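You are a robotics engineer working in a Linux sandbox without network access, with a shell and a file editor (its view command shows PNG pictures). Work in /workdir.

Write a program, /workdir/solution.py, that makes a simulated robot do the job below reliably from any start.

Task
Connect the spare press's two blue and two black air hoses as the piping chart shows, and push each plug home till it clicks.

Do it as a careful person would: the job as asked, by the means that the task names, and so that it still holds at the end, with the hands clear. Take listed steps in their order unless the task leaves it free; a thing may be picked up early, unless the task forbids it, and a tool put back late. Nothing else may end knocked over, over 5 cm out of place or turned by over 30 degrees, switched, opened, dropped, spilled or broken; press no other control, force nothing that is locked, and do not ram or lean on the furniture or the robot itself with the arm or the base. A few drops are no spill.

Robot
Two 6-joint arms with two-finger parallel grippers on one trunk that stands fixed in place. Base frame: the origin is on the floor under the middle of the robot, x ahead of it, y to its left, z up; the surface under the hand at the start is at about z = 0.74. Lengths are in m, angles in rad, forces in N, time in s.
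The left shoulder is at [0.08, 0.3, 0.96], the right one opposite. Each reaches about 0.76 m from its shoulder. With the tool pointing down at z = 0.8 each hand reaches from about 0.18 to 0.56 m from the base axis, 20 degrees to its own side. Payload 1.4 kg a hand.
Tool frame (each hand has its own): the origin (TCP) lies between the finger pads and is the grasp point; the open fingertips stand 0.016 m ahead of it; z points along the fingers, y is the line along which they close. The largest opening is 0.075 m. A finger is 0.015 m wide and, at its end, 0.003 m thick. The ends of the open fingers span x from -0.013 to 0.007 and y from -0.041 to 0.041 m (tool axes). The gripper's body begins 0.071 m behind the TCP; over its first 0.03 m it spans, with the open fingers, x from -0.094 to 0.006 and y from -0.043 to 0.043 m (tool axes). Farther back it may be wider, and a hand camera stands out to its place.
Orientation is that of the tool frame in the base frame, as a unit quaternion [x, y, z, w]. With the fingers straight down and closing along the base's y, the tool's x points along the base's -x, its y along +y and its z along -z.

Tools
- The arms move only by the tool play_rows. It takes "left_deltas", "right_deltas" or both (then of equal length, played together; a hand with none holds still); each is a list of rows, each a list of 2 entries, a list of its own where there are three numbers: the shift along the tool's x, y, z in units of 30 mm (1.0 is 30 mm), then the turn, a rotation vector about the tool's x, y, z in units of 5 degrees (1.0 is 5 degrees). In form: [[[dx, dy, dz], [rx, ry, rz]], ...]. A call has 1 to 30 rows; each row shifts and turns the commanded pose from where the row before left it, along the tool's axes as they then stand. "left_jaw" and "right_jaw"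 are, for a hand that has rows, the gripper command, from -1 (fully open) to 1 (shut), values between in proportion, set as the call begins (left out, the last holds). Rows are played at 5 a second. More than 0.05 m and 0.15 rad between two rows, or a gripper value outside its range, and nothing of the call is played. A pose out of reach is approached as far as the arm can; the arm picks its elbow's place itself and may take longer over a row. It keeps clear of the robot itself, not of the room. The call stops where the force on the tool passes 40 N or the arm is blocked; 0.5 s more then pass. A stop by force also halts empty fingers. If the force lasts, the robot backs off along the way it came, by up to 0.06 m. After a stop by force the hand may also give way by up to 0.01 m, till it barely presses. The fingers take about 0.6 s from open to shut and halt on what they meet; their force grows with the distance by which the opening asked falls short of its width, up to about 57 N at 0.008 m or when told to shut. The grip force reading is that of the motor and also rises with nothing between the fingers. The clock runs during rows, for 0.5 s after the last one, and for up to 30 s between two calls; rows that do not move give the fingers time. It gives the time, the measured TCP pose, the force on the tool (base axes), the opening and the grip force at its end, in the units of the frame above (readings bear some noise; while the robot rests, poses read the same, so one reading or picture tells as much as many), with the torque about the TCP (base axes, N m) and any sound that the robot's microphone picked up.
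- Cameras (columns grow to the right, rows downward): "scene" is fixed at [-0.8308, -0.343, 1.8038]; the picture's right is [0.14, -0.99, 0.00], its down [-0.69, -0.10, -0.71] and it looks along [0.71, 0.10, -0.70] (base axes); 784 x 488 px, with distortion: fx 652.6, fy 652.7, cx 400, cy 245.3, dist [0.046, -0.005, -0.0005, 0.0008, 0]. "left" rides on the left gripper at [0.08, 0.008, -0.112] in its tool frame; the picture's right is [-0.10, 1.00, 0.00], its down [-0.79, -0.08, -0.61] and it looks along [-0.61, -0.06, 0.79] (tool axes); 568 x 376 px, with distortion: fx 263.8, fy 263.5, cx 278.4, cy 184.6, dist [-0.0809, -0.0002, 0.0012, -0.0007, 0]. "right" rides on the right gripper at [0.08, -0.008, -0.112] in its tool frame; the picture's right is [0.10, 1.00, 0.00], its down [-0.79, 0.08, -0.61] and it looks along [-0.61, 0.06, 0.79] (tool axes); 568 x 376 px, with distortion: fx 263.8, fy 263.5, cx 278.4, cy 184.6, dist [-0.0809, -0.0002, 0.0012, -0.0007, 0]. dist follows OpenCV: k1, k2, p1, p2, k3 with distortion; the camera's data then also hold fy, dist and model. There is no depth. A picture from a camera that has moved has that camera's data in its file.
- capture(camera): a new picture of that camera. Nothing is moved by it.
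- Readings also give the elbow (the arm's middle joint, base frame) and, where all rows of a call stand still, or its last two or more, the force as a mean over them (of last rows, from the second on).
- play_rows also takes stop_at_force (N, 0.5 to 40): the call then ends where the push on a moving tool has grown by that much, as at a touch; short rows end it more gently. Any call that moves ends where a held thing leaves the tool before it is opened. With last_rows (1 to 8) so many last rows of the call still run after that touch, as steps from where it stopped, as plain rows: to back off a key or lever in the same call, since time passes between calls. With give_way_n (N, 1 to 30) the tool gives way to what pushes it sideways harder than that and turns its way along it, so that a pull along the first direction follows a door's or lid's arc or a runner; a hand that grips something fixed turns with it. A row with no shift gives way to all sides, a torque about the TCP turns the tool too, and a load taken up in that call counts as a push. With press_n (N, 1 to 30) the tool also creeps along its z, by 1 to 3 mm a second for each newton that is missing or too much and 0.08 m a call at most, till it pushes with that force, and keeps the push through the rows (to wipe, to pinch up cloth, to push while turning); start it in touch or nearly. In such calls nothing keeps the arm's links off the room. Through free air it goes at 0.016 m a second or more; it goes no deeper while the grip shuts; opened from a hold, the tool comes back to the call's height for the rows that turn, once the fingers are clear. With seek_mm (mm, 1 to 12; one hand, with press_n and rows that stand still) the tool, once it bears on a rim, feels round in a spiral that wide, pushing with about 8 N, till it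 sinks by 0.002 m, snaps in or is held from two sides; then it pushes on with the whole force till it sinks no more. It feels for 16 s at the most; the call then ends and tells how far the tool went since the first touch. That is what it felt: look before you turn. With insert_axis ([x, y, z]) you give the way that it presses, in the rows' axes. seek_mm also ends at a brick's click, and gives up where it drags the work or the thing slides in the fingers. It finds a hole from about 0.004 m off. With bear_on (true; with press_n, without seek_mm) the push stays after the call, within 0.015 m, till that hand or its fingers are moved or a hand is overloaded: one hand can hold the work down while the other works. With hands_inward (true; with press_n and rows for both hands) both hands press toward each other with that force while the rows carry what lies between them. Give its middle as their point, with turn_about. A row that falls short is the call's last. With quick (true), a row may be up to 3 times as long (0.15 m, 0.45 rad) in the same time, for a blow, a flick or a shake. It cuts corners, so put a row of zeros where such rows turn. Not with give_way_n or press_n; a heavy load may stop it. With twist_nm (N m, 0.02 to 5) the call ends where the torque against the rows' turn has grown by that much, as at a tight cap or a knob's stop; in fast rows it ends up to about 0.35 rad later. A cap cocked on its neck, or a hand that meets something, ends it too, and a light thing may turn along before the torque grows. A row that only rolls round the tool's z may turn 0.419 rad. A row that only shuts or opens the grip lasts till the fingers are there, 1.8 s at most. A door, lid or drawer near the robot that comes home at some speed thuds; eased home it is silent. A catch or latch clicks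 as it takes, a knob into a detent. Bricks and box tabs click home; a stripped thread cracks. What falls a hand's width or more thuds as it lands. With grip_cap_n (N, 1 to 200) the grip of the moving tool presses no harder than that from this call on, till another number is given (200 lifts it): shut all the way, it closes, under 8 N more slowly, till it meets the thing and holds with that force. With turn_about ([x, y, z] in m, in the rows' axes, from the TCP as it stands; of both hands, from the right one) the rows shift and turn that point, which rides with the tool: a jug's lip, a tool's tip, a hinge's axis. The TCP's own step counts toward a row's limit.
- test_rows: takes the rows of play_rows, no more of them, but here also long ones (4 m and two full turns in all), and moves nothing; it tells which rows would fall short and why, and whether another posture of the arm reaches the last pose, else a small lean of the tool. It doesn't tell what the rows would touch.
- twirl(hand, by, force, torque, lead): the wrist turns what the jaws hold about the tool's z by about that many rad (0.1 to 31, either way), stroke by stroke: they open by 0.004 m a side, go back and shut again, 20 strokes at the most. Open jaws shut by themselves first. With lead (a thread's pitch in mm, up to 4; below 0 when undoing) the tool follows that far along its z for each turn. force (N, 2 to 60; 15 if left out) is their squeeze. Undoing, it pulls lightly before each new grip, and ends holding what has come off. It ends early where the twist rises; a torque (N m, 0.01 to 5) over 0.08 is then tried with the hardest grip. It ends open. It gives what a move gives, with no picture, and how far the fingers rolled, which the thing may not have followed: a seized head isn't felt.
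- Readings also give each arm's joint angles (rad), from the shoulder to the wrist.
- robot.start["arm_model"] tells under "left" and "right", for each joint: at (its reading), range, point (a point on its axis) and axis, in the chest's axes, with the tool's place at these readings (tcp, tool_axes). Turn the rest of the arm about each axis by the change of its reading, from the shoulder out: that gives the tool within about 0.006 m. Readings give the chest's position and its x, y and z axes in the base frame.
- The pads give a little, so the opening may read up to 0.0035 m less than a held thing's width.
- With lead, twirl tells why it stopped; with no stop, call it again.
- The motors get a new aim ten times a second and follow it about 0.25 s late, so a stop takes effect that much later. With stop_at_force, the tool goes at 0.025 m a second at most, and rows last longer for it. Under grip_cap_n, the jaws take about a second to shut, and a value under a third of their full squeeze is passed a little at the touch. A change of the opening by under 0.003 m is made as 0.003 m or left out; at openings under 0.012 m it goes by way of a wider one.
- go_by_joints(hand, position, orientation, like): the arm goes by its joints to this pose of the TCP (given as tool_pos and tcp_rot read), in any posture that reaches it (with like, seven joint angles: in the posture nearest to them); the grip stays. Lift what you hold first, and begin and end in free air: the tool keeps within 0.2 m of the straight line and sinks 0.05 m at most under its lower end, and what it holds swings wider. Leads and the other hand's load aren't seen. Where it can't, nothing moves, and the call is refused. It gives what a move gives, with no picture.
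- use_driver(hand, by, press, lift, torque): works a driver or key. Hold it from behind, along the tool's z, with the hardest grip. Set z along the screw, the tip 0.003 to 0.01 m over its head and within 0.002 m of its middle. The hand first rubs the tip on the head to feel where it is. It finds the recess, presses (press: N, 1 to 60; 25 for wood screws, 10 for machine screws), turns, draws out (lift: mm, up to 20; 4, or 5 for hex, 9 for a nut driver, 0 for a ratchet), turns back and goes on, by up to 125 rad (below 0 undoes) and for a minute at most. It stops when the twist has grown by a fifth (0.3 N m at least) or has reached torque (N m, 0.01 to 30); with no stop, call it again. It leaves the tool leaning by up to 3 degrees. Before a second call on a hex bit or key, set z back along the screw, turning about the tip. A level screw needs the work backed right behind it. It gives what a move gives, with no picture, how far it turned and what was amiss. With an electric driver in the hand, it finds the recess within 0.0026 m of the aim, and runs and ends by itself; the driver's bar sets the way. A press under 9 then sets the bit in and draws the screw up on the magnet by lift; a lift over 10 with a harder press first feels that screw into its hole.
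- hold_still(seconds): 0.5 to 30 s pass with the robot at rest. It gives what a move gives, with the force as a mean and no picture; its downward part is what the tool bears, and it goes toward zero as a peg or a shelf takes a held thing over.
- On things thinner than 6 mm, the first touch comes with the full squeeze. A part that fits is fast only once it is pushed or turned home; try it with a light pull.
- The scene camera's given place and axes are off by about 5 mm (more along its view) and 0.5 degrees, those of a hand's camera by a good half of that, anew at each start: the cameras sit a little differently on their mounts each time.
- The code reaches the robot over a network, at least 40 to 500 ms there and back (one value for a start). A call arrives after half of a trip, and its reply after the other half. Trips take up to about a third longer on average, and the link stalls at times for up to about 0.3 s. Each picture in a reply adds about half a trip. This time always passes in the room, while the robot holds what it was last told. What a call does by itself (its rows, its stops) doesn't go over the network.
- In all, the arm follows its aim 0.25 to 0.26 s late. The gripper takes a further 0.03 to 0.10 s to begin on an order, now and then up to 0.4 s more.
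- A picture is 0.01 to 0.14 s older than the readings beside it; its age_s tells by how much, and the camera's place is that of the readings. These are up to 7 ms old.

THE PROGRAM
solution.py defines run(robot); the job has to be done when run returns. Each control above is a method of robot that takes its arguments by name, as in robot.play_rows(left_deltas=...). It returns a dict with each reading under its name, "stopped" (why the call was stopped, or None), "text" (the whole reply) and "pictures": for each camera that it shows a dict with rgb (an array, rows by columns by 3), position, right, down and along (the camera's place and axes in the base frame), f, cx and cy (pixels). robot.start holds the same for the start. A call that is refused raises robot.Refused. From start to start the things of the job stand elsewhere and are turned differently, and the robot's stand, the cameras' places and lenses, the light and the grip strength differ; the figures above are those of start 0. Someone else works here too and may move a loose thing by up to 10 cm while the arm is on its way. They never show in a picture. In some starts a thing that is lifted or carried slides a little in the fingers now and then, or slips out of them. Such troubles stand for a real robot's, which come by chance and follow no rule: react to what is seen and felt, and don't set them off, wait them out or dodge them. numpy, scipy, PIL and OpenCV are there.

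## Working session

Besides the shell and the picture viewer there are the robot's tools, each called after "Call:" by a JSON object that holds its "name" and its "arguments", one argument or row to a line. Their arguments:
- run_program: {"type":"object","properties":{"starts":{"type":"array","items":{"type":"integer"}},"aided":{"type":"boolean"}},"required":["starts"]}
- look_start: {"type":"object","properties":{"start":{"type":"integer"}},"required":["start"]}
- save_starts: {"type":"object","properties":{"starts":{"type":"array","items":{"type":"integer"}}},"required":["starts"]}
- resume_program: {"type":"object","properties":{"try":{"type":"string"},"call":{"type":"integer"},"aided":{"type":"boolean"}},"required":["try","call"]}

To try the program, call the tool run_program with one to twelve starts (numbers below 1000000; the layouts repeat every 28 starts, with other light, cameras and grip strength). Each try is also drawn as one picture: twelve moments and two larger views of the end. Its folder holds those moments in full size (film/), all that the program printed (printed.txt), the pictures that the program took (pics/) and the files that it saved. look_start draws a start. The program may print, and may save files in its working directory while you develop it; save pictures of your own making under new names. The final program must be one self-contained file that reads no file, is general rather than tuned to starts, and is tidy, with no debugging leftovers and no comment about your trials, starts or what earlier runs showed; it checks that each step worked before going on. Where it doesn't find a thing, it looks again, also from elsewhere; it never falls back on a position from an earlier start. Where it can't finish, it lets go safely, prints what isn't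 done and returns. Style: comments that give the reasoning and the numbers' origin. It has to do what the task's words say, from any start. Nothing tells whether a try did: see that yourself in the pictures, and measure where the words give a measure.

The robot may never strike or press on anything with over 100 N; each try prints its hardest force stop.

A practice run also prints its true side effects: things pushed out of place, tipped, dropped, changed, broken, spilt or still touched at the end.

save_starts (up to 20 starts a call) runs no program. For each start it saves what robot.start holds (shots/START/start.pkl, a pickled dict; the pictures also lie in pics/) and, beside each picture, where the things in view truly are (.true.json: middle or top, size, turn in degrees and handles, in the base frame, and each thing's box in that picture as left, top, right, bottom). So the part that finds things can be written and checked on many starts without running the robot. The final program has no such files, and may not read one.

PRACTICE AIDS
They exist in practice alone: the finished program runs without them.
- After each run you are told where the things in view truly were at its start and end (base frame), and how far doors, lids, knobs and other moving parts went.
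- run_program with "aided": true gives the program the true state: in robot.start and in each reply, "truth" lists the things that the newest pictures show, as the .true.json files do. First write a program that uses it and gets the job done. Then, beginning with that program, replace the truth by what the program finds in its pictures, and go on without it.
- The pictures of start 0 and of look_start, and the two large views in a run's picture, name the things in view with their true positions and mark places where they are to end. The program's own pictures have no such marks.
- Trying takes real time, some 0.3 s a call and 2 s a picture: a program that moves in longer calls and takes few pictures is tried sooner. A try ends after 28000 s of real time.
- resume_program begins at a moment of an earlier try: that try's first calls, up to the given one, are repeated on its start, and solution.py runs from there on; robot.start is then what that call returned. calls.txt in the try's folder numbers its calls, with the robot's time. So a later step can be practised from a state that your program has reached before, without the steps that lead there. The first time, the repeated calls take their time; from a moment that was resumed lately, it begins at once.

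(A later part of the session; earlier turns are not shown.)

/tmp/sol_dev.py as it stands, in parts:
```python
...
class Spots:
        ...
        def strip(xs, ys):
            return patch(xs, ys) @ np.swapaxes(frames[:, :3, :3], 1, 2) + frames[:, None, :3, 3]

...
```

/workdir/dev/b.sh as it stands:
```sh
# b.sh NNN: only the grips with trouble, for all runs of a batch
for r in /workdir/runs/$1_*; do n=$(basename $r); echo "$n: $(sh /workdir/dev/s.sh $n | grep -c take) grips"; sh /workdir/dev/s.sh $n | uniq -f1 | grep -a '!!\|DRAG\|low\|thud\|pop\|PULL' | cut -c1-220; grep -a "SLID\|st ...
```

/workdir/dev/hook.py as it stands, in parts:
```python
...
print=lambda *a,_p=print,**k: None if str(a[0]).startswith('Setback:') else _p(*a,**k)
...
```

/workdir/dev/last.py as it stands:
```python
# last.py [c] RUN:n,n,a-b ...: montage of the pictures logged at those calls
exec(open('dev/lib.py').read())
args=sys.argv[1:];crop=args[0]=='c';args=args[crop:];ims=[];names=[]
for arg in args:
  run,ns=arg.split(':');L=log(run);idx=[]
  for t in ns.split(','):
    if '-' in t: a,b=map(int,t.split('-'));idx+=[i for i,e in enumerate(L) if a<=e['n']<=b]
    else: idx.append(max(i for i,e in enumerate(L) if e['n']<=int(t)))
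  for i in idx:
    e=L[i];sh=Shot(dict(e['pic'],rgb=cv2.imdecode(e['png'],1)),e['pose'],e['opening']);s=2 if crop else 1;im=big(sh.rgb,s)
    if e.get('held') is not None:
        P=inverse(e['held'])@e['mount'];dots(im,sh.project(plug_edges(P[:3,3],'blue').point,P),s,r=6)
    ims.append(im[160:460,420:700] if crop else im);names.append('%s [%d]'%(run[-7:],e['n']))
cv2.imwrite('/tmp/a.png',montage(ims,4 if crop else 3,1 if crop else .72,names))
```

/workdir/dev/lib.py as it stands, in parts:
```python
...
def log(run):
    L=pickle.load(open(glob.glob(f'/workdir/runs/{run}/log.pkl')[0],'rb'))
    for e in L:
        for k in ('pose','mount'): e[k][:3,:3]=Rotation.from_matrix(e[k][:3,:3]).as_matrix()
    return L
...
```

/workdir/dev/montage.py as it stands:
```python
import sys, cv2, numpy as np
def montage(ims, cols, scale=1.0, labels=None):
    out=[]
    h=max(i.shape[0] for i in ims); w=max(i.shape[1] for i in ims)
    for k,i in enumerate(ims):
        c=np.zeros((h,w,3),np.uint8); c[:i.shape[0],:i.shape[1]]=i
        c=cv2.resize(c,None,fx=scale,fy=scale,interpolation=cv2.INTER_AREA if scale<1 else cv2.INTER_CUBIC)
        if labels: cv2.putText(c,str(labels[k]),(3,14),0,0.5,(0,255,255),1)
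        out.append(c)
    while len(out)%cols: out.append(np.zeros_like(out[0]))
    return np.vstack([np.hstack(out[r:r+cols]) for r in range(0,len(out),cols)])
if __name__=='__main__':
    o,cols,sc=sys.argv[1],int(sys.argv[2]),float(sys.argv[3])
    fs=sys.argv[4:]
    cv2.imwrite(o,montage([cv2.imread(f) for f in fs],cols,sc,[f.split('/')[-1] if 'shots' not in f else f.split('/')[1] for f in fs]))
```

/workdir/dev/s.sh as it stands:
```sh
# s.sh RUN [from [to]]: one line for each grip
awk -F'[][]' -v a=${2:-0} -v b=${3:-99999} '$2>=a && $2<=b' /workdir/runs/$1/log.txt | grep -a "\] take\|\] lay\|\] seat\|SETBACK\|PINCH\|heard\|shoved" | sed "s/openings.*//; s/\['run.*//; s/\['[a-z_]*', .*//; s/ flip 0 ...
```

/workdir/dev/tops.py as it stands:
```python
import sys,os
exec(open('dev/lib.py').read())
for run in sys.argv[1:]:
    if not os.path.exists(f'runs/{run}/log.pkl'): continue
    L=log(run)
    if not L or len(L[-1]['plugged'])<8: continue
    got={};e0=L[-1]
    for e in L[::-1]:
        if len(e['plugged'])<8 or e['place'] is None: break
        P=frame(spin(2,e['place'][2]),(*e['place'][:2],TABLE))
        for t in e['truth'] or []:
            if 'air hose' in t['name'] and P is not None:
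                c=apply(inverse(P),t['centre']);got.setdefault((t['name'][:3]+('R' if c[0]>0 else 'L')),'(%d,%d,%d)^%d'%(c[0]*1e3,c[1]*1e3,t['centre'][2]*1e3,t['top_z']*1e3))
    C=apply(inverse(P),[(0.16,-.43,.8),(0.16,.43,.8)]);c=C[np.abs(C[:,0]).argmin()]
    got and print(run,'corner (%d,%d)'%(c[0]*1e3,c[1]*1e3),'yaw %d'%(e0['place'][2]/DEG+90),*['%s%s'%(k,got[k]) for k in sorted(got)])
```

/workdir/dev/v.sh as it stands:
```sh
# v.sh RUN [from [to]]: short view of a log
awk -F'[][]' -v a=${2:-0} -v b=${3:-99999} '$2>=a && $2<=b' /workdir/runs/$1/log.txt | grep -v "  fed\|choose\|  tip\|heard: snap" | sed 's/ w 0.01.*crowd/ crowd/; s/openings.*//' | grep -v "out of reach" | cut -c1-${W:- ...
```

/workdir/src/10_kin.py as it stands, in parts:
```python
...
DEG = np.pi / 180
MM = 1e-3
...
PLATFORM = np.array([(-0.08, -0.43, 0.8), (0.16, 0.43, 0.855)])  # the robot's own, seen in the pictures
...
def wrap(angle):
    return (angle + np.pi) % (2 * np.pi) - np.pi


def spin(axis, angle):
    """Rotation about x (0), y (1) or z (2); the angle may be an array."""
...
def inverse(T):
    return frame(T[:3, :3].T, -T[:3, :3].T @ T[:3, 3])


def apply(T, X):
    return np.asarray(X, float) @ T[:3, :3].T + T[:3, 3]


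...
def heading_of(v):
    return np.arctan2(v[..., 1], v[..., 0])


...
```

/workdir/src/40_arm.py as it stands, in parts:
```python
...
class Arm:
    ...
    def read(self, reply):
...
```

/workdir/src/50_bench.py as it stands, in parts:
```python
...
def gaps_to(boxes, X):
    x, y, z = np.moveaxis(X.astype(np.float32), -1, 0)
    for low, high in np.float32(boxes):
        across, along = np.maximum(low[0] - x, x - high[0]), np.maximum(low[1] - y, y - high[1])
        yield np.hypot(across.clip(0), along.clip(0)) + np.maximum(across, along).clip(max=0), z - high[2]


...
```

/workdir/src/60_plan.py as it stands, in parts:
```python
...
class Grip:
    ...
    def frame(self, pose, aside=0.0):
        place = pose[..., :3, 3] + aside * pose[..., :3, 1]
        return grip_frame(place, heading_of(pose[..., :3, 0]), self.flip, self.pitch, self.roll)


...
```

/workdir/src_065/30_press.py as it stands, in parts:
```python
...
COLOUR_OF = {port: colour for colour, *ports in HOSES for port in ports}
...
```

```bash
cd /workdir && sh dev/b.sh 074 | cut -c1-200; python3 dev/seatstat.py 074 | head -2; sh dev/s.sh 074_start183 | uniq -f1 | cut -c1-130; sh dev/s.sh 074_start171 | uniq -f1 | cut -c1-150; grep -h duck runs/074_start171/log.txt | cut -c1-200; python3 dev/tops.py 074_start171 074_start168 074_start173 074_start180 074_start190 074_start182 2>&1 | cut -c1-200
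```

```text
074_start168: 11 grips
074_start169: 14 grips
[213]   SLID [ 0.   0.   0.  -1.4 -0.1 -1.4]
074_start171: 11 grips
074_start173: 13 grips
074_start178: 17 grips
074_start180: 12 grips
074_start182: 13 grips
[32] take blue (257,-273,175) right p24 roll -10 c0.16 | !! the arm fell short 
074_start183: 36 grips
074_start185: 13 grips
[361] take blue (257,-147,17) left p12 c0.08 | seat RIGHT A | !! does not go into port RIGHT A  | lay (319,-120,14) low
074_start187: 27 grips
[883] take black (338,-277,52) right p12 c0.00 | PINCH 0.17 | !! the hose is not where it was 
[963] take black (430,-312,13) right p12 c0.29 | PINCH 0.17 | !! the hose is not where it was 
[988] take black (476,-267,-5) right p12 c0.00 | PINCH 0.132 | !! the hose is not where it was 
074_start190: 14 grips
[565] take black (264,-105,-35) right p6 c0.01 | seat 4 | !! the arm fell short  | lay (279,-120,-45) low
074_start48: 13 grips
[35] take blue (281,-171,-165) right p24 roll 10 c1.00 | lay (280,-7,-90) PULL 0.22
[194] take blue (247,-214,-168) right p24 c0.40 | lay (280,-96,-89) PULL 0.25
blind 6 ok 6 feds [(1, 6)] with short 1
seen 92 ok 90 feds [(0, 1), (1, 80), (2, 10), (3, 1)] with short 1

[48] take black (-279,-85,20) left p12 c0.01 | seat LEFT B | snap
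[99] take black (-273,-143,50) left p12 c0.00 | seat 3 | snap
[169] take blue (427,-145,-171) right flip 1 p12 c0.11 | PINCH 0.17 | lay (-51,-188,135) 
[213] take blue (402,48,167) right flip 1 p24 c0.38 | PINCH 0.164 | lay (115,-200,-90) 
[266] take blue (105,-210,-60) right p12 c0.36 | PINCH 0.17 | lay (410,-207,29) 
[307] take blue (390,-37,5) right p12 c0.03 | seat RIGHT A | snap
[393] take blue (341,-117,-47) right p12 c0.02 | seat 2 | snap
[497] take black (-369,-221,-25) left p12 c0.12 | PINCH 0.17 | lay (-350,-239,90) 
[538] take black (-344,-234,82) left p12 c0.01 | PINCH 0.17 | lay (-305,-85,75) 
[577] take black (-301,-81,67) left p12 c0.13 | PINCH 0.17 | lay (-350,-240,90) 
[614] take black (-354,-239,79) left p12 c0.00 | PINCH 0.17 | lay (-305,-85,75) 
[655] take black (-304,-77,75) left p12 c0.14 | PINCH 0.17 | lay (-350,-240,90) 
[694] take black (-355,-235,91) left p12 c0.15 | PINCH 0.17 | lay (-305,-85,75) 
[734] take black (-296,-79,65) left p12 c0.04 | PINCH 0.17 | lay (-350,-240,90) 
[774] take black (-352,-230,79) left p12 c0.08 | PINCH 0.17 | lay (-305,-85,75) 
[813] take black (-304,-82,68) left p12 c0.07 | PINCH 0.17 | lay (-350,-240,90) 
[854] take black (-353,-239,81) left p12 c0.01 | PINCH 0.17 | lay (-305,-85,75) 
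[895] take black (-297,-78,66) left p12 c0.25 | PINCH 0.17 | lay (-350,-240,90) 
[935] take black (-360,-223,91) left p12 c0.12 | PINCH 0.17 | lay (-272,-90,59) 
[975] take black (-271,-81,49) left p12 c0.04 | PINCH 0.17 | lay (-305,-205,75) 
[1015] take black (-320,-195,96) left p12 c0.00 | PINCH 0.164 | lay (-311,-83,75) 
[1056] take black (-294,-81,60) left p12 c0.10 | PINCH 0.17 | lay (-345,-205,75) 
[1100] take black (-344,-206,65) left p12 c0.02 | PINCH 0.17 | lay (-272,-90,59) 
[1137] take black (-266,-78,57) left p12 c0.03 | PINCH 0.17 | lay (-305,-205,75) 
[1175] take black (-302,-208,63) left p12 c0.14 | PINCH 0.17 | lay (-305,-85,75) 
[1216] take black (-302,-81,71) left p12 c0.13 | PINCH 0.17 | lay (-349,-240,90) 
[1261] take black (-359,-223,96) left p12 c0.17 | PINCH 0.17 | lay (-305,-85,75) 
[1303] take black (-302,-80,66) left p12 c0.11 | PINCH 0.17 | lay (-349,-240,90) 
[1344] take black (-350,-230,83) left p12 c0.02 | PINCH 0.17 | lay (-305,-85,75) 
[1384] take black (-321,-75,92) left flip 1 p12 c0.00 | PINCH 0.164 | lay (-116,-240,90) 
[1431] take black (-90,-285,140) right p18 c0.04 | PINCH 0.17 | lay (277,-193,-14) 
[1476] take black (389,-56,-35) right p12 c0.00 | seat RIGHT B | snap
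[1539] take black (321,-156,-60) right p12 c0.01 | seat 4 | snap
[1608] take blue (-231,-211,100) left p0 c0.14 | lay (-360,-80,0) 
[1650] take blue (-366,-83,14) left p12 c0.16 | seat LEFT A | snap
[1707] take blue (-324,-172,59) left p12 c0.00 | seat 1 | snap

[66] shoved RIGHT A 0.03 F 19.0779
[91] shoved RIGHT A 0.0244 F 19.6202
[103] take black (-265,-16,-26) right p12 c0.01 | seat LEFT B | snap
[164] take black (-246,-118,37) right p12 c0.33 | seat 3 | snap
[222] take blue (303,-213,-154) right p12 c0.17 | PINCH 0.164 | lay (-316,-208,14) 
[276] take blue (396,-10,-169) right flip 1 p12 c0.07 | PINCH 0.17 | lay (359,-370,0) 
[319] take blue (415,-199,-22) right p12 c0.10 | seat RIGHT A | snap
[383] take blue (381,-197,-78) right p12 c0.05 | seat 2 | snap
[448] take black (-421,-118,23) right p18 c0.05 | PINCH 0.17 | lay (319,-250,0) 
[503] take black (379,-84,-24) right p12 c0.09 | seat RIGHT B | snap
[565] take black (325,-146,-60) right p0 c0.00 | seat 4 | snap
[641] take blue (-292,-49,3) right p12 c0.01 | seat LEFT A | snap
[696] take blue (-280,-123,36) right p12 c0.00 | seat 1 | snap
[184]   duck (-249,-119,35) z 787 blu[ 298 -263  744]^747 blu[348 -52 744]^747 bla[-393  -59  744]^747 bla[-144 -193  771]^787
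[405]   duck (97,-63,0) z 780 blu[-292 -154  744]^747 blu[ 141 -161  772]^785 bla[-393  -59  744]^747 bla[ -55 -159  777]^785
[591]   duck (97,-93,0) z 775 blu[-292 -154  744]^747 blu[  92 -141  775]^786 bla[ 138 -180  773]^786 bla[ -54 -159  773]^785
[714]   duck (-288,-117,36) z 785 blu[-183 -193  771]^785 blu[  93 -141  784]^786 bla[ 141 -143  800]^821 bla[ -54 -158  773]^785
074_start171 corner (102,-127) yaw -34 blaL(-54,-158,772)^785 blaR(141,-142,800)^821 bluL(-107,-164,778)^786 bluR(93,-141,784)^786
074_start168 corner (120,-137) yaw -30 blaL(-60,-159,769)^785 blaR(99,-170,782)^786 bluL(-114,-164,775)^785 bluR(80,-152,777)^786
074_start173 corner (115,-151) yaw -29 blaL(-60,-160,774)^785 blaR(95,-172,784)^787 bluL(-114,-164,780)^786 bluR(78,-154,778)^786
074_start180 corner (100,-162) yaw -35 blaL(-59,-162,772)^785 blaR(100,-172,782)^786 bluL(-114,-166,781)^786 bluR(81,-156,776)^786
074_start190 corner (74,-121) yaw -35 blaL(-55,-158,773)^785 blaR(103,-167,783)^787 bluL(-109,-162,776)^785 bluR(89,-144,777)^786
074_start182 corner (54,-144) yaw -37 blaL(-52,-157,771)^785 blaR(104,-167,781)^786 bluL(-104,-160,775)^786 bluR(86,-149,776)^786
```

```bash
cd /workdir && cat > dev/hosez.py <<'E'
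exec(open('/workdir/dev/lib.py').read())
# true centre of a hose at every look: RUN from to colour
run,a,z,col=sys.argv[1],int(sys.argv[2]),int(sys.argv[3]),sys.argv[4]
for e in log(run):
    if a<=e['n']<=z and e['truth']:
        x,y,yaw=e['place'];P=inverse(frame(spin(2,yaw),(x,y,0)))
        T=e['tool']@(e['held'] if e['held'] is not None else np.eye(4))
        print(e['n'],'plug' if e['held'] is not None else 'tool',(apply(P,T[:3,3])*1e3).astype(int),'%d'%(wrap(heading_of(T[:3,0])-yaw-np.pi/2)/DEG),*['%s^%d'%((apply(P,t['centre'])*1e3).astype(int),t['top_z']*1e3) for t in e['truth'] if t['name']==col+' air hose'])
E
python3 dev/hosez.py 074_start171 580 650 black; python3 dev/hosez.py 074_start190 600 700 black; python3 dev/last.py 074_start171:585,591,595,598,605,640
```

```text
584 tool [ 316 -152  756] 119 [ 198 -191  757]^786 [ -54 -159  773]^785
587 plug [ 326 -144  784] -59 [ 198 -191  770]^786 [ -54 -159  773]^785
591 plug [ 97 -93 775] 0 [ 138 -180  773]^786 [ -54 -159  773]^785
596 plug [ 51 -89 809] 0 [ 146 -143  803]^815 [ -54 -159  773]^785
598 plug [ 52 -90 809] 0 [ 147 -142  803]^814 [ -54 -159  773]^785
600 plug [ 52 -94 786] 0 [ 138 -142  817]^862 [ -54 -159  773]^785
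604 plug [ 51 -85 786] 0 [ 138 -141  817]^861 [ -54 -159  773]^785
608 plug [ 53 -82 785] 0 [ 137 -140  816]^861 [ -54 -159  773]^785
612 plug [ 51 -82 786] 0 [ 138 -141  816]^860 [ -54 -159  773]^785
618 plug [ 51 -74 785] 0 [ 137 -140  814]^855 [ -54 -159  773]^785
620 plug [ 51 -70 785] 0 [ 138 -141  811]^848 [ -54 -159  773]^785
621 plug [ 51 -70 785] 0 [ 138 -141  811]^848 [ -54 -159  773]^785
623 plug [ 51 -69 785] 0 [ 139 -141  808]^840 [ -54 -159  773]^785
629 tool [ 238 -155  959] 123 [ 139 -144  802]^827 [ -54 -159  773]^785
631 tool [ 240 -154  957] -177 [ 139 -144  802]^827 [ -54 -159  773]^785
633 tool [ 37 -56 959] -115 [ 139 -144  802]^827 [ -54 -159  773]^785
636 tool [245 -57 958] 79 [ 139 -144  802]^827 [ -54 -159  773]^785
639 tool [-46  -3 958] -101 [ 139 -144  802]^827 [ -54 -159  773]^785
641 tool [-174  -89  960] 170 [ 139 -143  802]^827 [ -54 -159  773]^785
645 tool [-287  -64  814] -176 [ 139 -143  802]^827 [ -54 -158  773]^785
647 tool [-287  -58  778] -179 [ 139 -143  802]^827 [ -54 -158  773]^785
621 tool [ 268 -107  957] 66 [ 174 -188  757]^786 [ -55 -158  775]^785
624 tool [-270 -228  960] -160 [ 174 -188  757]^786 [ -55 -158  775]^785
626 tool [-309 -123  961] -56 [ 174 -188  757]^786 [ -55 -158  775]^785
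629 tool [ 306 -174  959] 169 [ 174 -188  757]^786 [ -55 -158  775]^785
631 tool [ 304 -175  961] 110 [ 174 -188  757]^786 [ -55 -158  775]^785
634 tool [-150  -31  960] 155 [ 174 -188  757]^786 [ -55 -158  775]^785
636 tool [325 -68 963] 64 [ 174 -188  757]^786 [ -55 -158  775]^785
639 tool [ 264 -135  816] 126 [ 174 -188  757]^786 [ -55 -158  775]^785
641 tool [ 269 -134  779] 130 [ 174 -188  757]^786 [ -55 -158  775]^785
653 tool [ 269 -130  756] 130 [ 174 -188  757]^786 [ -55 -158  775]^785
656 plug [ 281 -121  786] -49 [ 175 -188  771]^786 [ -55 -158  775]^785
660 plug [ 96 -77 783] 0 [ 131 -174  778]^786 [ -55 -158  775]^785
663 plug [ 55 -75 816] 0 [ 120 -165  791]^816 [ -55 -158  775]^785
688 tool [263   6 962] 80 [ 103 -167  783]^787 [ -55 -158  774]^785
691 tool [  5 -54 955] -115 [ 103 -167  783]^787 [ -55 -158  774]^785
693 tool [ 237 -199  960] 169 [ 103 -167  783]^787 [ -55 -158  774]^785
695 tool [326 -63 958] -174 [ 103 -167  783]^787 [ -55 -158  774]^785
697 tool [-79  -1 956] -99 [ 103 -167  783]^787 [ -55 -158  774]^785
699 tool [-105  -94  960] 156 [ 103 -167  783]^787 [ -55 -158  774]^785
```

View /tmp/a.png

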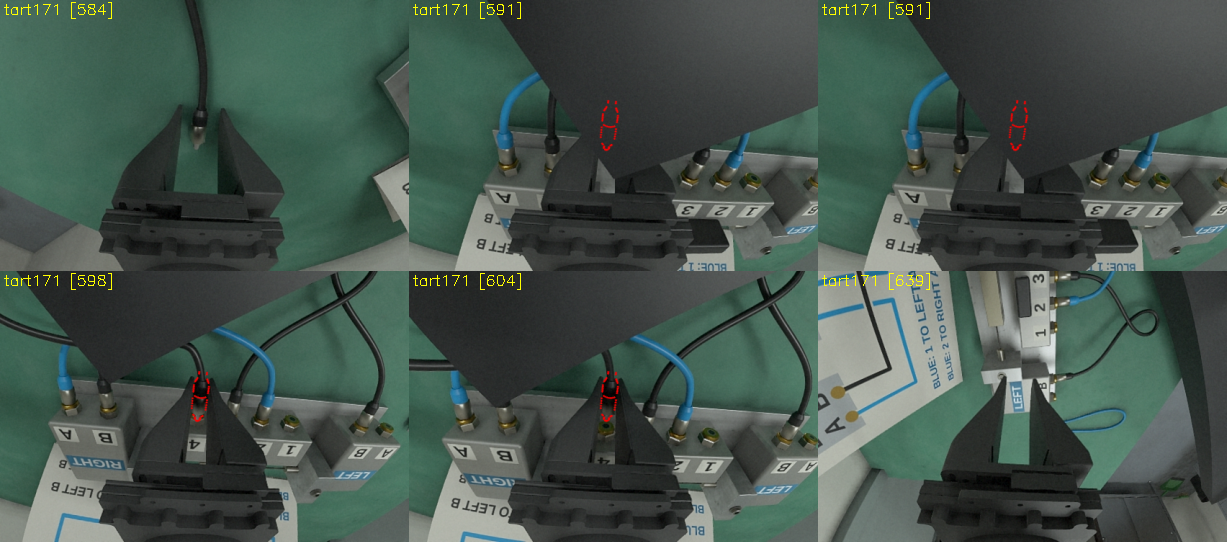

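```bash
cd /workdir && cat > dev/duckstat.py <<'E'
exec(open('/workdir/dev/lib.py').read())
import re
rows=[]
for f in sorted(glob.glob('runs/0[5-9]*/log.txt')):
    if int(f[5:8])<int(sys.argv[1]): continue
    D=[];port=None
    for l in open(f):
        if '] seat ' in l: port=l.split('seat ')[1].strip()
        m=re.match(r'\[(\d+)\]\s+duck \((-?\d+),(-?\d+),(-?\d+)\) z (\d+)',l)
        if m and abs(int(m[2]))<120 and abs(int(m[4]))<10: D.append((port,*map(int,m.groups())))
    if not D: continue
    try: L=log(f[5:-8])
    except Exception: continue
    for port,n,u,v,h,z in D:
        e=[x for x in L if x['n']<=n][-1];x,y,yaw=e['place'];P=frame(spin(2,yaw),(x,y,0));s=np.sign(u)
        c=apply(inverse(P),(0.16,0.43*np.sign(y),0))*1e3
        d=next(gaps_to([PLATFORM],apply(P,np.array([[u,v-20,0]])*MM)))[0][0]*1e3
        col=COLOUR_OF[port];tops=[]
        for k in [x for x in L if n<x['n']<n+70 and x['truth']]:
            T=[t for t in k['truth'] if t['name']==col+' air hose' and t['top_z']>0.77]
            T=[t for t in T if s*apply(inverse(P),t['centre'])[0]>0]
            if T: tops.append(int(T[0]['top_z']*1e3))
        rows.append((d,f[5:-8],n,port,u,v,z,'corner',int(c[0]),int(c[1]),'pitch %d'%round(np.arcsin(e['held'][2,0])/DEG),'top max',max(tops,default=0),'end',tops[-1:]))
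for r in sorted(rows): 
    if r[0]<45 or r[-1]>[790]: print('%d'%r[0],*r[1:])
print(len(rows))
E
python3 dev/duckstat.py 59
```

```text
16 074_start171 591 4 97 -93 775 corner 102 -128 pitch -2 top max 862 end [824]
22 061_start72 661 4 97 -82 794 corner 83 -120 pitch 3 top max 868 end [868]
28 061_start83 1108 4 98 -106 770 corner 126 -136 pitch -1 top max 834 end [787]
31 061_start83 616 2 98 -100 773 corner 126 -134 pitch 3 top max 830 end [787]
32 063_start111 1101 4 98 -102 769 corner 122 -143 pitch 2 top max 834 end [786]
32 074_start190 660 4 96 -77 783 corner 74 -121 pitch 1 top max 816 end [787]
32 063_start111 620 2 97 -103 768 corner 122 -143 pitch 1 top max 837 end [786]
32 074_start168 576 4 96 -93 768 corner 120 -136 pitch 3 top max 812 end [786]
33 063_start111 810 4 96 -103 774 corner 122 -143 pitch 2 top max 834 end [786]
33 063_start100 632 4 97 -72 781 corner 83 -123 pitch 2 top max 839 end [788]
34 063_start111 948 4 97 -98 779 corner 121 -142 pitch 7 top max 834 end [787]
34 061_start72 418 2 98 -64 788 corner 85 -116 pitch 10 top max 833 end [798]
34 074_start190 587 4 96 -74 780 corner 74 -121 pitch 3 top max 815 end [786]
37 063_start104 690 4 93 -86 768 corner 67 -133 pitch 2 top max 839 end [786]
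38 061_start72 763 4 97 -65 782 corner 83 -120 pitch 5 top max 870 end [870]
38 061_start83 776 2 97 -93 780 corner 126 -136 pitch 8 top max 832 end [785]
40 063_start128 639 4 97 -78 779 corner 69 -127 pitch 2 top max 837 end [786]
40 061_start83 937 2 98 -88 788 corner 126 -136 pitch 12 top max 833 end [807]
43 074_start173 583 4 96 -92 778 corner 115 -150 pitch 8 top max 812 end [788]
44 074_start190 375 2 97 -63 790 corner 74 -121 pitch 8 top max 811 end [798]
50 063_start97 1543 1 -96 -62 793 corner -54 -111 pitch 2 top max 866 end [866]
50 063_start97 813 1 -96 -62 785 corner -53 -111 pitch 3 top max 859 end [859]
51 064_start158 1225 4 96 -81 774 corner 54 -131 pitch 3 top max 810 end [793]
52 061_start70 443 2 95 -67 789 corner 63 -128 pitch 11 top max 837 end [798]
52 063_start97 253 3 -96 -61 789 corner -53 -113 pitch 9 top max 838 end [802]
52 063_start104 492 2 96 -61 794 corner 71 -127 pitch 13 top max 842 end [798]
53 063_start128 411 2 98 -62 793 corner 69 -127 pitch 12 top max 838 end [797]
57 064_start158 1024 2 97 -73 781 corner 55 -132 pitch 8 top max 871 end [854]
60 063_start132 613 2 97 -59 796 corner 66 -130 pitch 12 top max 841 end [797]
61 065_start160 49 2 94 -71 792 corner 62 -143 pitch 20 top max 813 end [813]
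63 060_start74 35 2 96 -65 783 corner 61 -137 pitch 10 top max 841 end [793]
69 061_start93 257 3 -97 -75 775 corner -30 -122 pitch 8 top max 838 end [805]
80 061_start77 502 2 95 -103 764 corner -26 -129 pitch 3 top max 837 end [810]
102 061_start102 248 3 -97 -100 771 corner 53 -135 pitch 3 top max 838 end [791]
114 073_start188 1388 1 -95 -73 768 corner 47 -143 pitch 13 top max 826 end [801]
115 064_start158 424 3 -97 -80 771 corner 33 -155 pitch 12 top max 812 end [791]
112
```

```bash
cd /workdir && sh dev/s.sh 074_start187 | uniq -f1 | cut -c1-130; W=200 sh dev/v.sh 074_start182 30 45;  W=230 sh dev/v.sh 074_start190 585 620; python3 dev/last.py 074_start187:882,888,962,968,987,993
```

```text
[46] take black (-241,-7,-1) left p12 c0.00 | seat LEFT B | snap
[107] take black (-259,-128,39) left p12 c0.04 | seat 3 | snap
[173] take blue (285,1,115) right p0 c0.18 | PINCH 0.17 | lay (-70,-200,90) 
[220] take blue (356,-123,-171) right flip 1 p12 c0.00 | PINCH 0.17 | lay (-72,-189,119) 
[266] take blue (-109,-228,72) right p12 c0.09 | PINCH 0.132 | lay (319,-212,0) 
[315] take blue (-14,-160,99) left flip 1 p12 c0.11 | PINCH 0.148 | lay (-147,-196,45) 
[357] take blue (323,-265,21) right p0 c0.11 | PINCH 0.17 | lay (399,-249,0) 
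[394] take blue (397,-253,8) right p6 c0.26 | PINCH 0.17 | lay (131,-211,-45) 
[436] take blue (132,-222,-44) right p12 c0.55 | PINCH 0.17 | lay (317,-193,-14) 
[474] take blue (313,-196,-22) right p12 c0.21 | PINCH 0.17 | lay (237,-153,-14) 
[513] take blue (288,-179,-32) right p12 c0.32 | PINCH 0.17 | lay (479,-290,0) 
[551] take blue (507,-283,11) right p12 c0.31 | PINCH 0.17 | lay (359,-210,0) 
[592] take blue (362,-207,2) right p12 c0.14 | PINCH 0.17 | lay (479,-250,0) 
[630] take blue (439,-75,-5) right p12 c0.59 | seat RIGHT A | snap
[698] take blue (290,-155,-61) right p12 c0.04 | seat 2 | snap
[766] take black (-424,-160,24) left p12 c0.15 | PINCH 0.17 | lay (131,-211,-45) 
[817] take black (189,-160,-93) right p0 c0.01 | lay (360,-80,0) 
[883] take black (338,-277,52) right p12 c0.00 | PINCH 0.17 | !! the hose is not where it was 
[908] take black (352,-92,-5) right p12 c0.00 | lay (480,-80,0) 
[963] take black (430,-312,13) right p12 c0.29 | PINCH 0.17 | !! the hose is not where it was 
[988] take black (476,-267,-5) right p12 c0.00 | PINCH 0.132 | !! the hose is not where it was 
[1015] take black (478,-133,-5) right p12 c0.13 | seat RIGHT B | snap
[1084] take black (289,-178,-99) right p12 c0.01 | seat 4 | snap
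[1146] take blue (-169,-241,51) left p12 c0.19 | PINCH 0.164 | lay (-441,-148,-14) 
[1187] take blue (-409,-179,-73) left p12 c0.55 | PINCH 0.17 | lay (-131,-211,45) 
[1225] take blue (-292,-144,67) left p12 c0.15 | seat LEFT A | snap
[1295] take blue (-316,-211,65) left p12 c0.01 | seat 1 | snap
[32] scan u(257,-273,175)0.2 u(228,-215,177)1.1 a(-355,-9,4)0.5 a(-443,45,-2)0.5 a(-313,-10,2)0.4 a(-402,40,-4)0.5
[32] take blue (257,-273,175) right flip 0 pitch 24 roll -10 crowd 0.16
[36] SETBACK the arm fell short ['free_hose', 'take', 'travel', 'follow'] 
[587]   duck (96,-74,0) z 780 blu[  92 -132  787]^798 blu[-321 -161  746]^750 bla[ 133 -173  777]^786 bla[ -54 -159  777]^785
[600] SETBACK the arm fell short ['bring', 'seat', 'approach', 'follow'] 
[602] lay (279,-120,-45) (False,)
```

View /tmp/a.png

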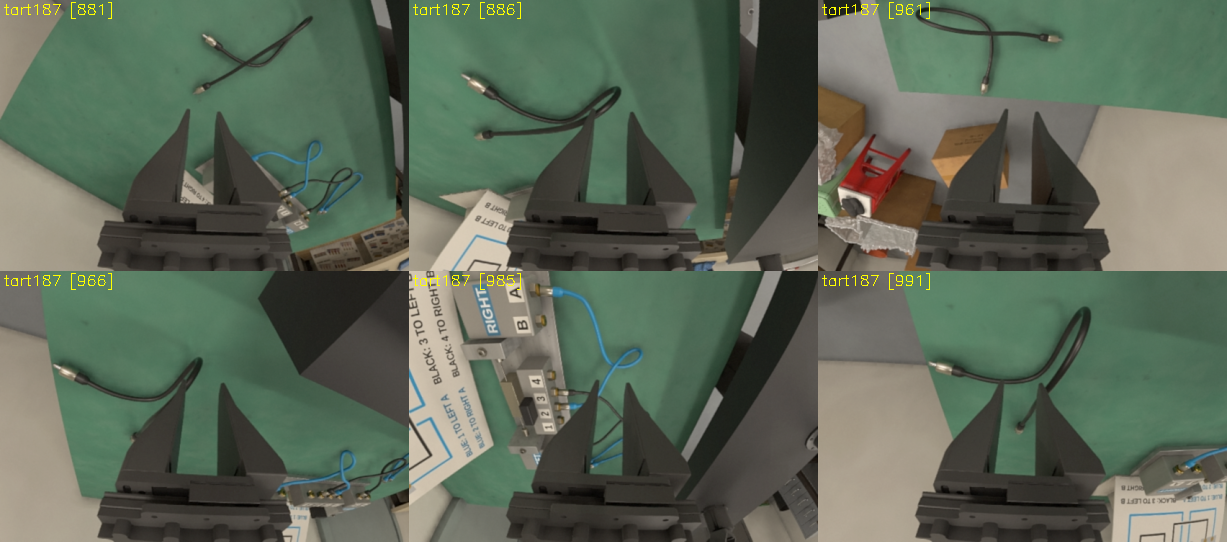

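```bash
cd /workdir && cp -r src src_074 && wc -l src/*.py && cat src/60_plan.py
```

```text
   171 src/10_kin.py
   172 src/20_cam.py
   140 src/30_press.py
   194 src/35_plug.py
   199 src/40_arm.py
   336 src/50_bench.py
   254 src/60_plan.py
   425 src/65_hands.py
   449 src/70_job.py
  2340 total


# ---------------------------------------------------------------- planning holds

HOME = 0.01  # how deep the nose goes into a port
SEAT_PITCHES = np.array([12, 6, 18, 24, 0]) * DEG  # the best first
HOVER = 0.06  # from so high above its grip the camera sees a plug clear of the fingers
SPREAD = 0.08  # how far apart the plugs of a hose are laid
STAGE = 0.48  # so far out from the press's middle a hose may be laid ready
PULLS = (0.19, 0.22, 0.25)  # how far a plug is drawn to bring its hose out from under the press: as far as the arm can
REGRIP = 3.0  # the cost of one more grip; a finger that has to land on another hose costs about 1.5
DRAGGING = 4.0  # carried by a plug, a loose hose drags its other end along, and there is no telling where that lands


def grip_frame(place, heading, flip, pitch, roll=0.0):
    """The tool's frame round a lying plug, with the fingertips on the table. With flip, the hand faces its hose.

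    The fingers hold well back, or their slanting edges would meet the fitting before the plug is home.
    """
    behind = 3 * MM - 0.01 * pitch if flip else 0.013 - 0.006 * max(pitch, 0)
    p = place - behind * level(np.asarray(heading))
    p[..., 2] = TABLE + FINGERTIP * np.cos(pitch) + FINGER_BACK * np.abs(np.sin(pitch))
    return frame(attitude(heading + flip * np.pi, pitch, roll), p)


def usual_hold(flip, pitch):
    """A plug's frame in tool axes after such a grip."""
    place = np.array([0, 0, LYING_Z])
    return inverse(grip_frame(place, 0.0, flip, pitch)) @ frame(np.eye(3), place)


def drag_way(start, goal):
    """Tool frames from one grip on the table to another, just high enough to pass over hoses."""
    count = int(np.linalg.norm((goal - start)[:3, 3]) / 0.02) + 2
    way = np.array([between(start, goal, share) for share in np.linspace(0, 1, count)])
    way[:, :3, 3] = np.linspace(start[:3, 3], goal[:3, 3], count) + 0.025 * UP
    return way


def run_in(bench, grip, spots):
    """Tool frames down to each spot, such that the hose trails behind, and by how much their start misses the best one."""
    side, goals = grip.plug.side, grip.frame(spots)[..., None, :, :]
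    if side:  # the other leg touches down first, and would lie crossed under this one if the hand came straight in
        wide = side * SPREAD
        slope = np.array([(0.15, wide, 0.24), (0.14, wide, 0.18), (0.08, wide / 3, 0.1), (0.02, 0, 0.03)])
    else:
        slope = np.array([(-0.1, 0, 0.17), (-0.09, 0, 0.09), (-0.06, 0, 0.04), (-0.02, 0, 0.02)])
    best = shifted(goals, slope @ np.swapaxes(spots[..., :3, :3], -1, -2))
    runs = bench.arms[grip.hand].within_reach(best)
    for _ in range(4):  # a shorter run, where the hand has no room for all of it
        tight = (bench.clearance(grip.hand, runs, 0.014) < 0.012).any(-1)
        runs[..., :2, 3] += 0.5 * tight[..., None, None] * (goals - runs)[..., :2, 3]
    runs = bench.arms[grip.hand].within_reach(runs)
    return runs, np.linalg.norm((runs - best)[..., 0, :3, 3], axis=-1)


def work_zone(bench, X, limit):
    """Which points lie in front of and beside one end of the press, out to that limit along it."""
    u, v, _ = np.moveaxis(apply(inverse(bench.press), X), -1, 0)
    return (0 < u / limit) & (u / limit < 1) & (-0.3 < v) & (v < 0.04)


def port_frame(port, depth):
    """A plug's frame in the press's, with its tip that far inside the port."""
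    return frame(spin(2, np.pi / 2), mouth(port) + np.multiply.outer(np.asarray(depth) - TIP, [0, 1, 0]))


def shows_plug(shot, port, colour):
    """Whether the picture shows a plug of that colour home in the port; None if it doesn't show the place."""
    if shot.view is None:
        return None
    home, eye = port_frame(port, HOME), shot.view[:3, 3]
    collar = apply(home, patch((-15, -12.5, -10), (-2.5, 0, 2.5))) + unit((eye - home[:3, 3]) * [1, 0, 1]) * 5 * MM
    uv, whole = shot.project(collar, shot.view), shot.project(apply(home, patch((-30, -15, 0), (0,))), shot.view)
    if (not shot.shows(whole).all() or np.linalg.norm(eye - home[:3, 3]) > 0.42
            or hidden_by(PRESS_BOXES, collar, eye, 2 * MM).any()
            or hidden_by(PLATFORM[None], apply(shot.pose @ inverse(shot.view), collar), shot.pose[:3, 3], 0.01).any()):
        return None
    # At an empty port neither figure passes 0.3.
    return sample(shot.maps[colour], uv).mean() > 0.3 and fit_plug(shot, colour, shot.view, home, PINCHED, (2, 1.5))[1] > 0.3


def seat_room(bench, hand, port, pitch):
    """The hand's clearance while it seats a plug; below 0 if it can't."""
    held = usual_hold(0, pitch)
    poses = bench.press @ port_frame(port, [-0.005, 0]) @ inverse(held)
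    q = bench.arms[hand].angles(poses[-1])
    if joint_room(q) < 0.06 or not bench.arms[hand].angles(shifted(poses[0], HOVER * UP))[2] > JOINT_LOW[2]:
        return -1
    aim = q + jacobian(hand, q, held[:3, 3]).T @ bench.press[:3, 1] * 22 / STIFFNESS
    return bench.clearance(hand, poses, 0.014, port).min() if joint_room(aim + [0, 0, 0.15, 0, 0, 0]) > 0.03 else -1


def seaters(bench, port):
    """The hands and pitches that can seat a plug in the port, each with a cost."""
    ways = {}
    for hand in SIDE:
        # Far from the shoulder and across its line, the wrist gives more under the push.
        offset = apply(inverse(bench.press), arm_base(hand)) - mouth(port)
        awkward = 3 * max(np.hypot(*offset[:2]) - 0.42, 0) + 0.4 * abs(offset[0] / np.hypot(*offset[:2]))
        for i, pitch in enumerate(SEAT_PITCHES):
            room = seat_room(bench, hand, port, pitch)
            if room > 0.001:
                plug = bench.press @ port_frame(port, 0)
                blind = behind_platform(plug, plug @ inverse(usual_hold(0, pitch)) @ bench.arms[hand].mount)
                ways[hand, pitch] = awkward + 0.1 * i + tightness(room) + 0.7 * blind
    return ways


def tightness(room):
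    """A cost for coming that near to a fixture. The platform's place is known to about 5 mm."""
    return np.where(room > 0.001, 1.5 * rescale(room, 0.016, 0) ** 2, np.inf)


def strain(q, slack):
    """A cost for joints that come within slack of their ends. Nearly stretched, the arm also sags and follows badly."""
    elbow = np.nan_to_num(q[..., 2])
    return np.where(elbow > 0.8, rescale(joint_room(q), slack, 0.05) + 2 * rescale(elbow, 1.2, 0.8), np.inf)


class Grip:
    """A way to take a plug."""

    def __init__(self, plug, hand, flip, pitch, roll):
        self.plug, self.hand, self.flip, self.pitch, self.roll = plug, hand, flip, pitch, roll

    def frame(self, pose, aside=0.0):
        place = pose[..., :3, 3] + aside * pose[..., :3, 1]
        return grip_frame(place, heading_of(pose[..., :3, 0]), self.flip, self.pitch, self.roll)


def grips_for(bench, plug):
    """Every way to take the plug that keeps the hand clear, with its cost."""
    opening, aside = plug.faces[0] - plug.faces[1], np.mean(plug.faces)
    # Behind a seated plug its hose stays up at the port's height, and a finger that presses on it pulls the plug out.
    to_seated = min((np.linalg.norm((apply(bench.press, mouth(port) - [0, 0.05, 0]) - plug.place)[:2])
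                     for port in bench.plugged), default=1)
    doubt = np.interp(plug.crowding, (0, 0.75, 2), (0, 1.1, 9)) + 3 * (1 - plug.score) + 10 * rescale(to_seated, 0.046, 0.03)
    for hand in SIDE:
        for flip in (0, 1):
            grips = [Grip(plug, hand, flip, pitch, roll) for pitch in (*SEAT_PITCHES, -10 * DEG)
                     for roll in (0.0, -10 * DEG, 10 * DEG)]
            poses = np.array([grip.frame(plug.pose, aside) for grip in grips])
            room = np.minimum(*(bench.clearance(hand, shifted(poses, z * UP), opening) for z in (0, HOVER)))
            for grip, pose, cost in zip(grips, poses, tightness(room) + strain(bench.arms[hand].angles(poses), 0.25)):
                camera = pose @ bench.arms[hand].mount
                if np.isfinite(cost) and not behind_platform(plug.pose, shifted(camera, (HOVER - 0.01) * UP)):
                    yield grip, (cost + doubt + 3 * abs(grip.roll) + abs(grip.pitch - SEAT_PITCHES[0])
                                 + 0.7 * behind_platform(plug.pose, camera) + bench.failures(grip))


def pulls_for(bench, plug):
    """Ways to pull the plug's hose out from under the press, if it is there: cost, the plug's first frame, and length."""
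    path = apply(inverse(bench.press), bench.trace(plug)[0])
    plate = path.clip([-PLATE_U, -PLATE_V, 0], [PLATE_U, PLATE_V, 1])  # its nearest points
    gaps = np.linalg.norm(path - plate, axis=1)
    nearest, i = path[gaps == gaps.min()], gaps.argmin()
    (u, v, _), side, free = path[i], np.sign(path[0, 0]), 0.008 * i
    # A hose that shows on the plate lies on top. The path may also cut off a narrow loop that reaches under it.
    shown = ndimage.maximum_filter(bench.ground[plug.colour], 3) > 0.25
    under = not shown[cells_of(apply(bench.press, path[gaps == 0]))].all()
    looped = 0.008 < gaps[i] < 0.035 and shown[cells_of(apply(bench.press, np.linspace(path[i], plate[i], 8)[:-1]))].all()
    if not under and not looped:
        return
    behind = bench.press @ frame(np.eye(3), (side * (PLATE_U + 0.012), v, 0))
    inner = shown[cells_of(apply(behind, patch((0,), range(25, 130, 2))))].any()
    # The outer leg is pulled along the press's length, since across that the press would ride along on the hose.
    # What is then left under the corner has to be peeled out square to itself: lengthwise, it holds 40 N.
    if free < 0.21 and not inner:
        pulls = [(-25 * length, 0, (side * (PLATE_U + 0.07), nearest[:, 1].max() - 0.025), length) for length in PULLS]
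    else:
        square = np.arctan2(*np.abs(nearest[-1] - nearest[0] + [0, 0.002, 0])[:2])
        pulls = [(2 * abs(slant - square) + 3 * inner - 2, slant, (u, v) + (free - 0.02) * level(slant)[:2] * [side, -1], 0.1)
                 for slant in square + np.array([0, -12, 12, 24]) * DEG]
    for cost, slant, place, length in pulls:
        start = bench.press @ frame(spin(2, np.arccos(side) - side * slant), (*place, LYING_Z - TABLE))
        yield cost - 60 * (side * u + v), start, length


class Spots:
    """Places and headings at which a plug may be laid down, each with a cost.

    anchor is the port that holds the hose's other end, and limits are those of work zones that it has to keep out of.
    """

    def __init__(self, bench, anchor=None, limits=()):
        self.bench, self.anchor, self.limits = bench, anchor, limits
        u, v, turn = (a.ravel() for a in np.meshgrid(np.arange(-0.52, 0.53, 0.04), np.arange(-0.28, 0.17, 0.04),
                                                     np.arange(-180, 180, 15) * DEG))
        frames = bench.press @ frame(spin(2, turn + np.pi / 2), np.c_[u, v, np.full(len(u), LYING_Z - TABLE)])
        # A loose hose lands as a narrow V about the spot, within some 30 mm of where it is meant to.
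        wide = 1 if anchor else 2
        around = patch((-35, 0, 35), wide * np.arange(-30, 31, 15))
        leg = patch((-70, -115, -160, -205), wide * np.arange(-20, 21, 20))
        table = np.maximum(bench.ground['table'], 0.6 * (1 - bench.ground['seen']))
        filled = cv2.morphologyEx(table, cv2.MORPH_CLOSE, np.ones((9, 9)))  # as it would be without hoses
        hoses, off = np.minimum(6 * blur(rescale(filled - table, 0.15, 0.6), 8), 1), 1 - blur(filled, 4)
        cost = np.zeros(len(u))
        for points, crossing, lost in ((around, 10, 8), (leg, 3, 5)):  # the costs of finding a hose and no room there
            X = points @ np.swapaxes(frames[:, :3, :3], 1, 2) + frames[:, None, :3, 3]
            cost += (crossing * hoses[cells_of(X)] + lost * np.maximum(off[cells_of(X)], rescale(bench.room(X), 0.03, 0))).mean(1)
            if anchor is None:  # what hangs over the table's edge stays there
                cost += lost * blur(off, 8)[cells_of(X)].max(1)
            for limit in limits:
                cost += 12 * work_zone(bench, X, limit).mean(1)
        if anchor is not None:  # its bend stays in front of that port, and the plug slides back to suit
            bend_at = apply(bench.press, mouth(anchor) - [0, LEG, 0])
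            cost += 60 * (np.linalg.norm(frames[:, :3, 3] - LEG * frames[:, :3, 0] - bend_at, axis=1) - 0.025).clip(0)
        keep = np.argsort(cost)[:2500]
        self.frames, self.cost, self.u, self.v, self.turn = frames[keep], cost[keep], u[keep], v[keep], turn[keep]
        self.known = {}

    def reach(self, hand, flip, pitch, sway=0.0, point=(0, 0, 0)):
        """The cost of having the hand round that point of each spot's frame, if it is turned by up to sway."""
        if (hand, flip, pitch, sway, point) not in self.known:
            costs, places = [], self.frames[:, :3, 3] + self.frames[:, :3, :3] @ point
            for turn in {-sway, sway}:
                poses = grip_frame(places, heading_of(self.frames[:, :3, 0]) + turn, flip, pitch)
                costs.append(tightness(self.bench.clearance(hand, poses, 0.03) - 0.015)
                             + strain(self.bench.arms[hand].angles(poses), 0.4))
            self.known[hand, flip, pitch, sway, point] = np.max(costs, axis=0)
        return self.known[hand, flip, pitch, sway, point]

    def staging(self, port):
        """The cost of each spot as the one from which a plug is taken to the port."""
        side = np.sign(PORT_U[port])
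        hands = {hand for hand, _ in seaters(self.bench, port)} or set(SIDE)
        cost = self.cost + np.min([self.reach(hand, 0, SEAT_PITCHES[0], 25 * DEG) for hand in hands], axis=0)
        if self.anchor is not None:
            return cost
        cost = cost + 0.4 * np.abs(self.turn) + 3 * np.abs(self.v + 0.06) + 5 * np.abs(side * self.u - 0.36)
        return np.where((side * (self.u - PORT_U[port]) > 0.09) & (np.abs(self.turn) < 46 * DEG), cost, np.inf)

    def best(self, grip, port):
        """Where to lay a plug held so, on its way to the port: a frame, and the cost with all further grips."""
        point = (-grip.plug.back, 0 if self.anchor else -grip.plug.side * SPREAD / 2, 0)
        final, here = self.staging(port), self.reach(grip.hand, grip.flip, grip.pitch, 0, point)
        # Failing a staging spot, any spot will do from which another grip reaches one.
        again, later = (0 if self.anchor else -WAIST, 0, 0), 2 if self.limits else np.inf  # by then, the work zones are free
        onward = [self.cost + self.reach(hand, flip, SEAT_PITCHES[0], 25 * DEG, again) + REGRIP
                  + (self.reach(hand, flip, SEAT_PITCHES[0], 0, again) + final).min(initial=later)
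                  for hand in SIDE for flip in (0, 1)]
        total, held = here + np.min([final, *onward], axis=0), self.frames @ frame(np.eye(3), point)
        if self.anchor is not None:
            span = np.linalg.norm(held[:, :3, 3] - apply(self.bench.press, mouth(self.anchor)), axis=1)
            total[span > 0.03 + 0.85 * grip.plug.slack] = np.inf
        order = np.argsort(total)[:40 if self.anchor else 200]
        total, held = total[order], held[order]
        if self.anchor is None:
            total += 15 * run_in(self.bench, grip, held)[1]
        elif grip.plug.back:
            ways = [drag_way(grip.frame(grip.plug.pose), goal) for goal in grip.frame(held)]
            total += [tightness(self.bench.clearance(grip.hand, way, 0.006).min()) for way in ways]
        return held[total.argmin()], total.min() + REGRIP
```

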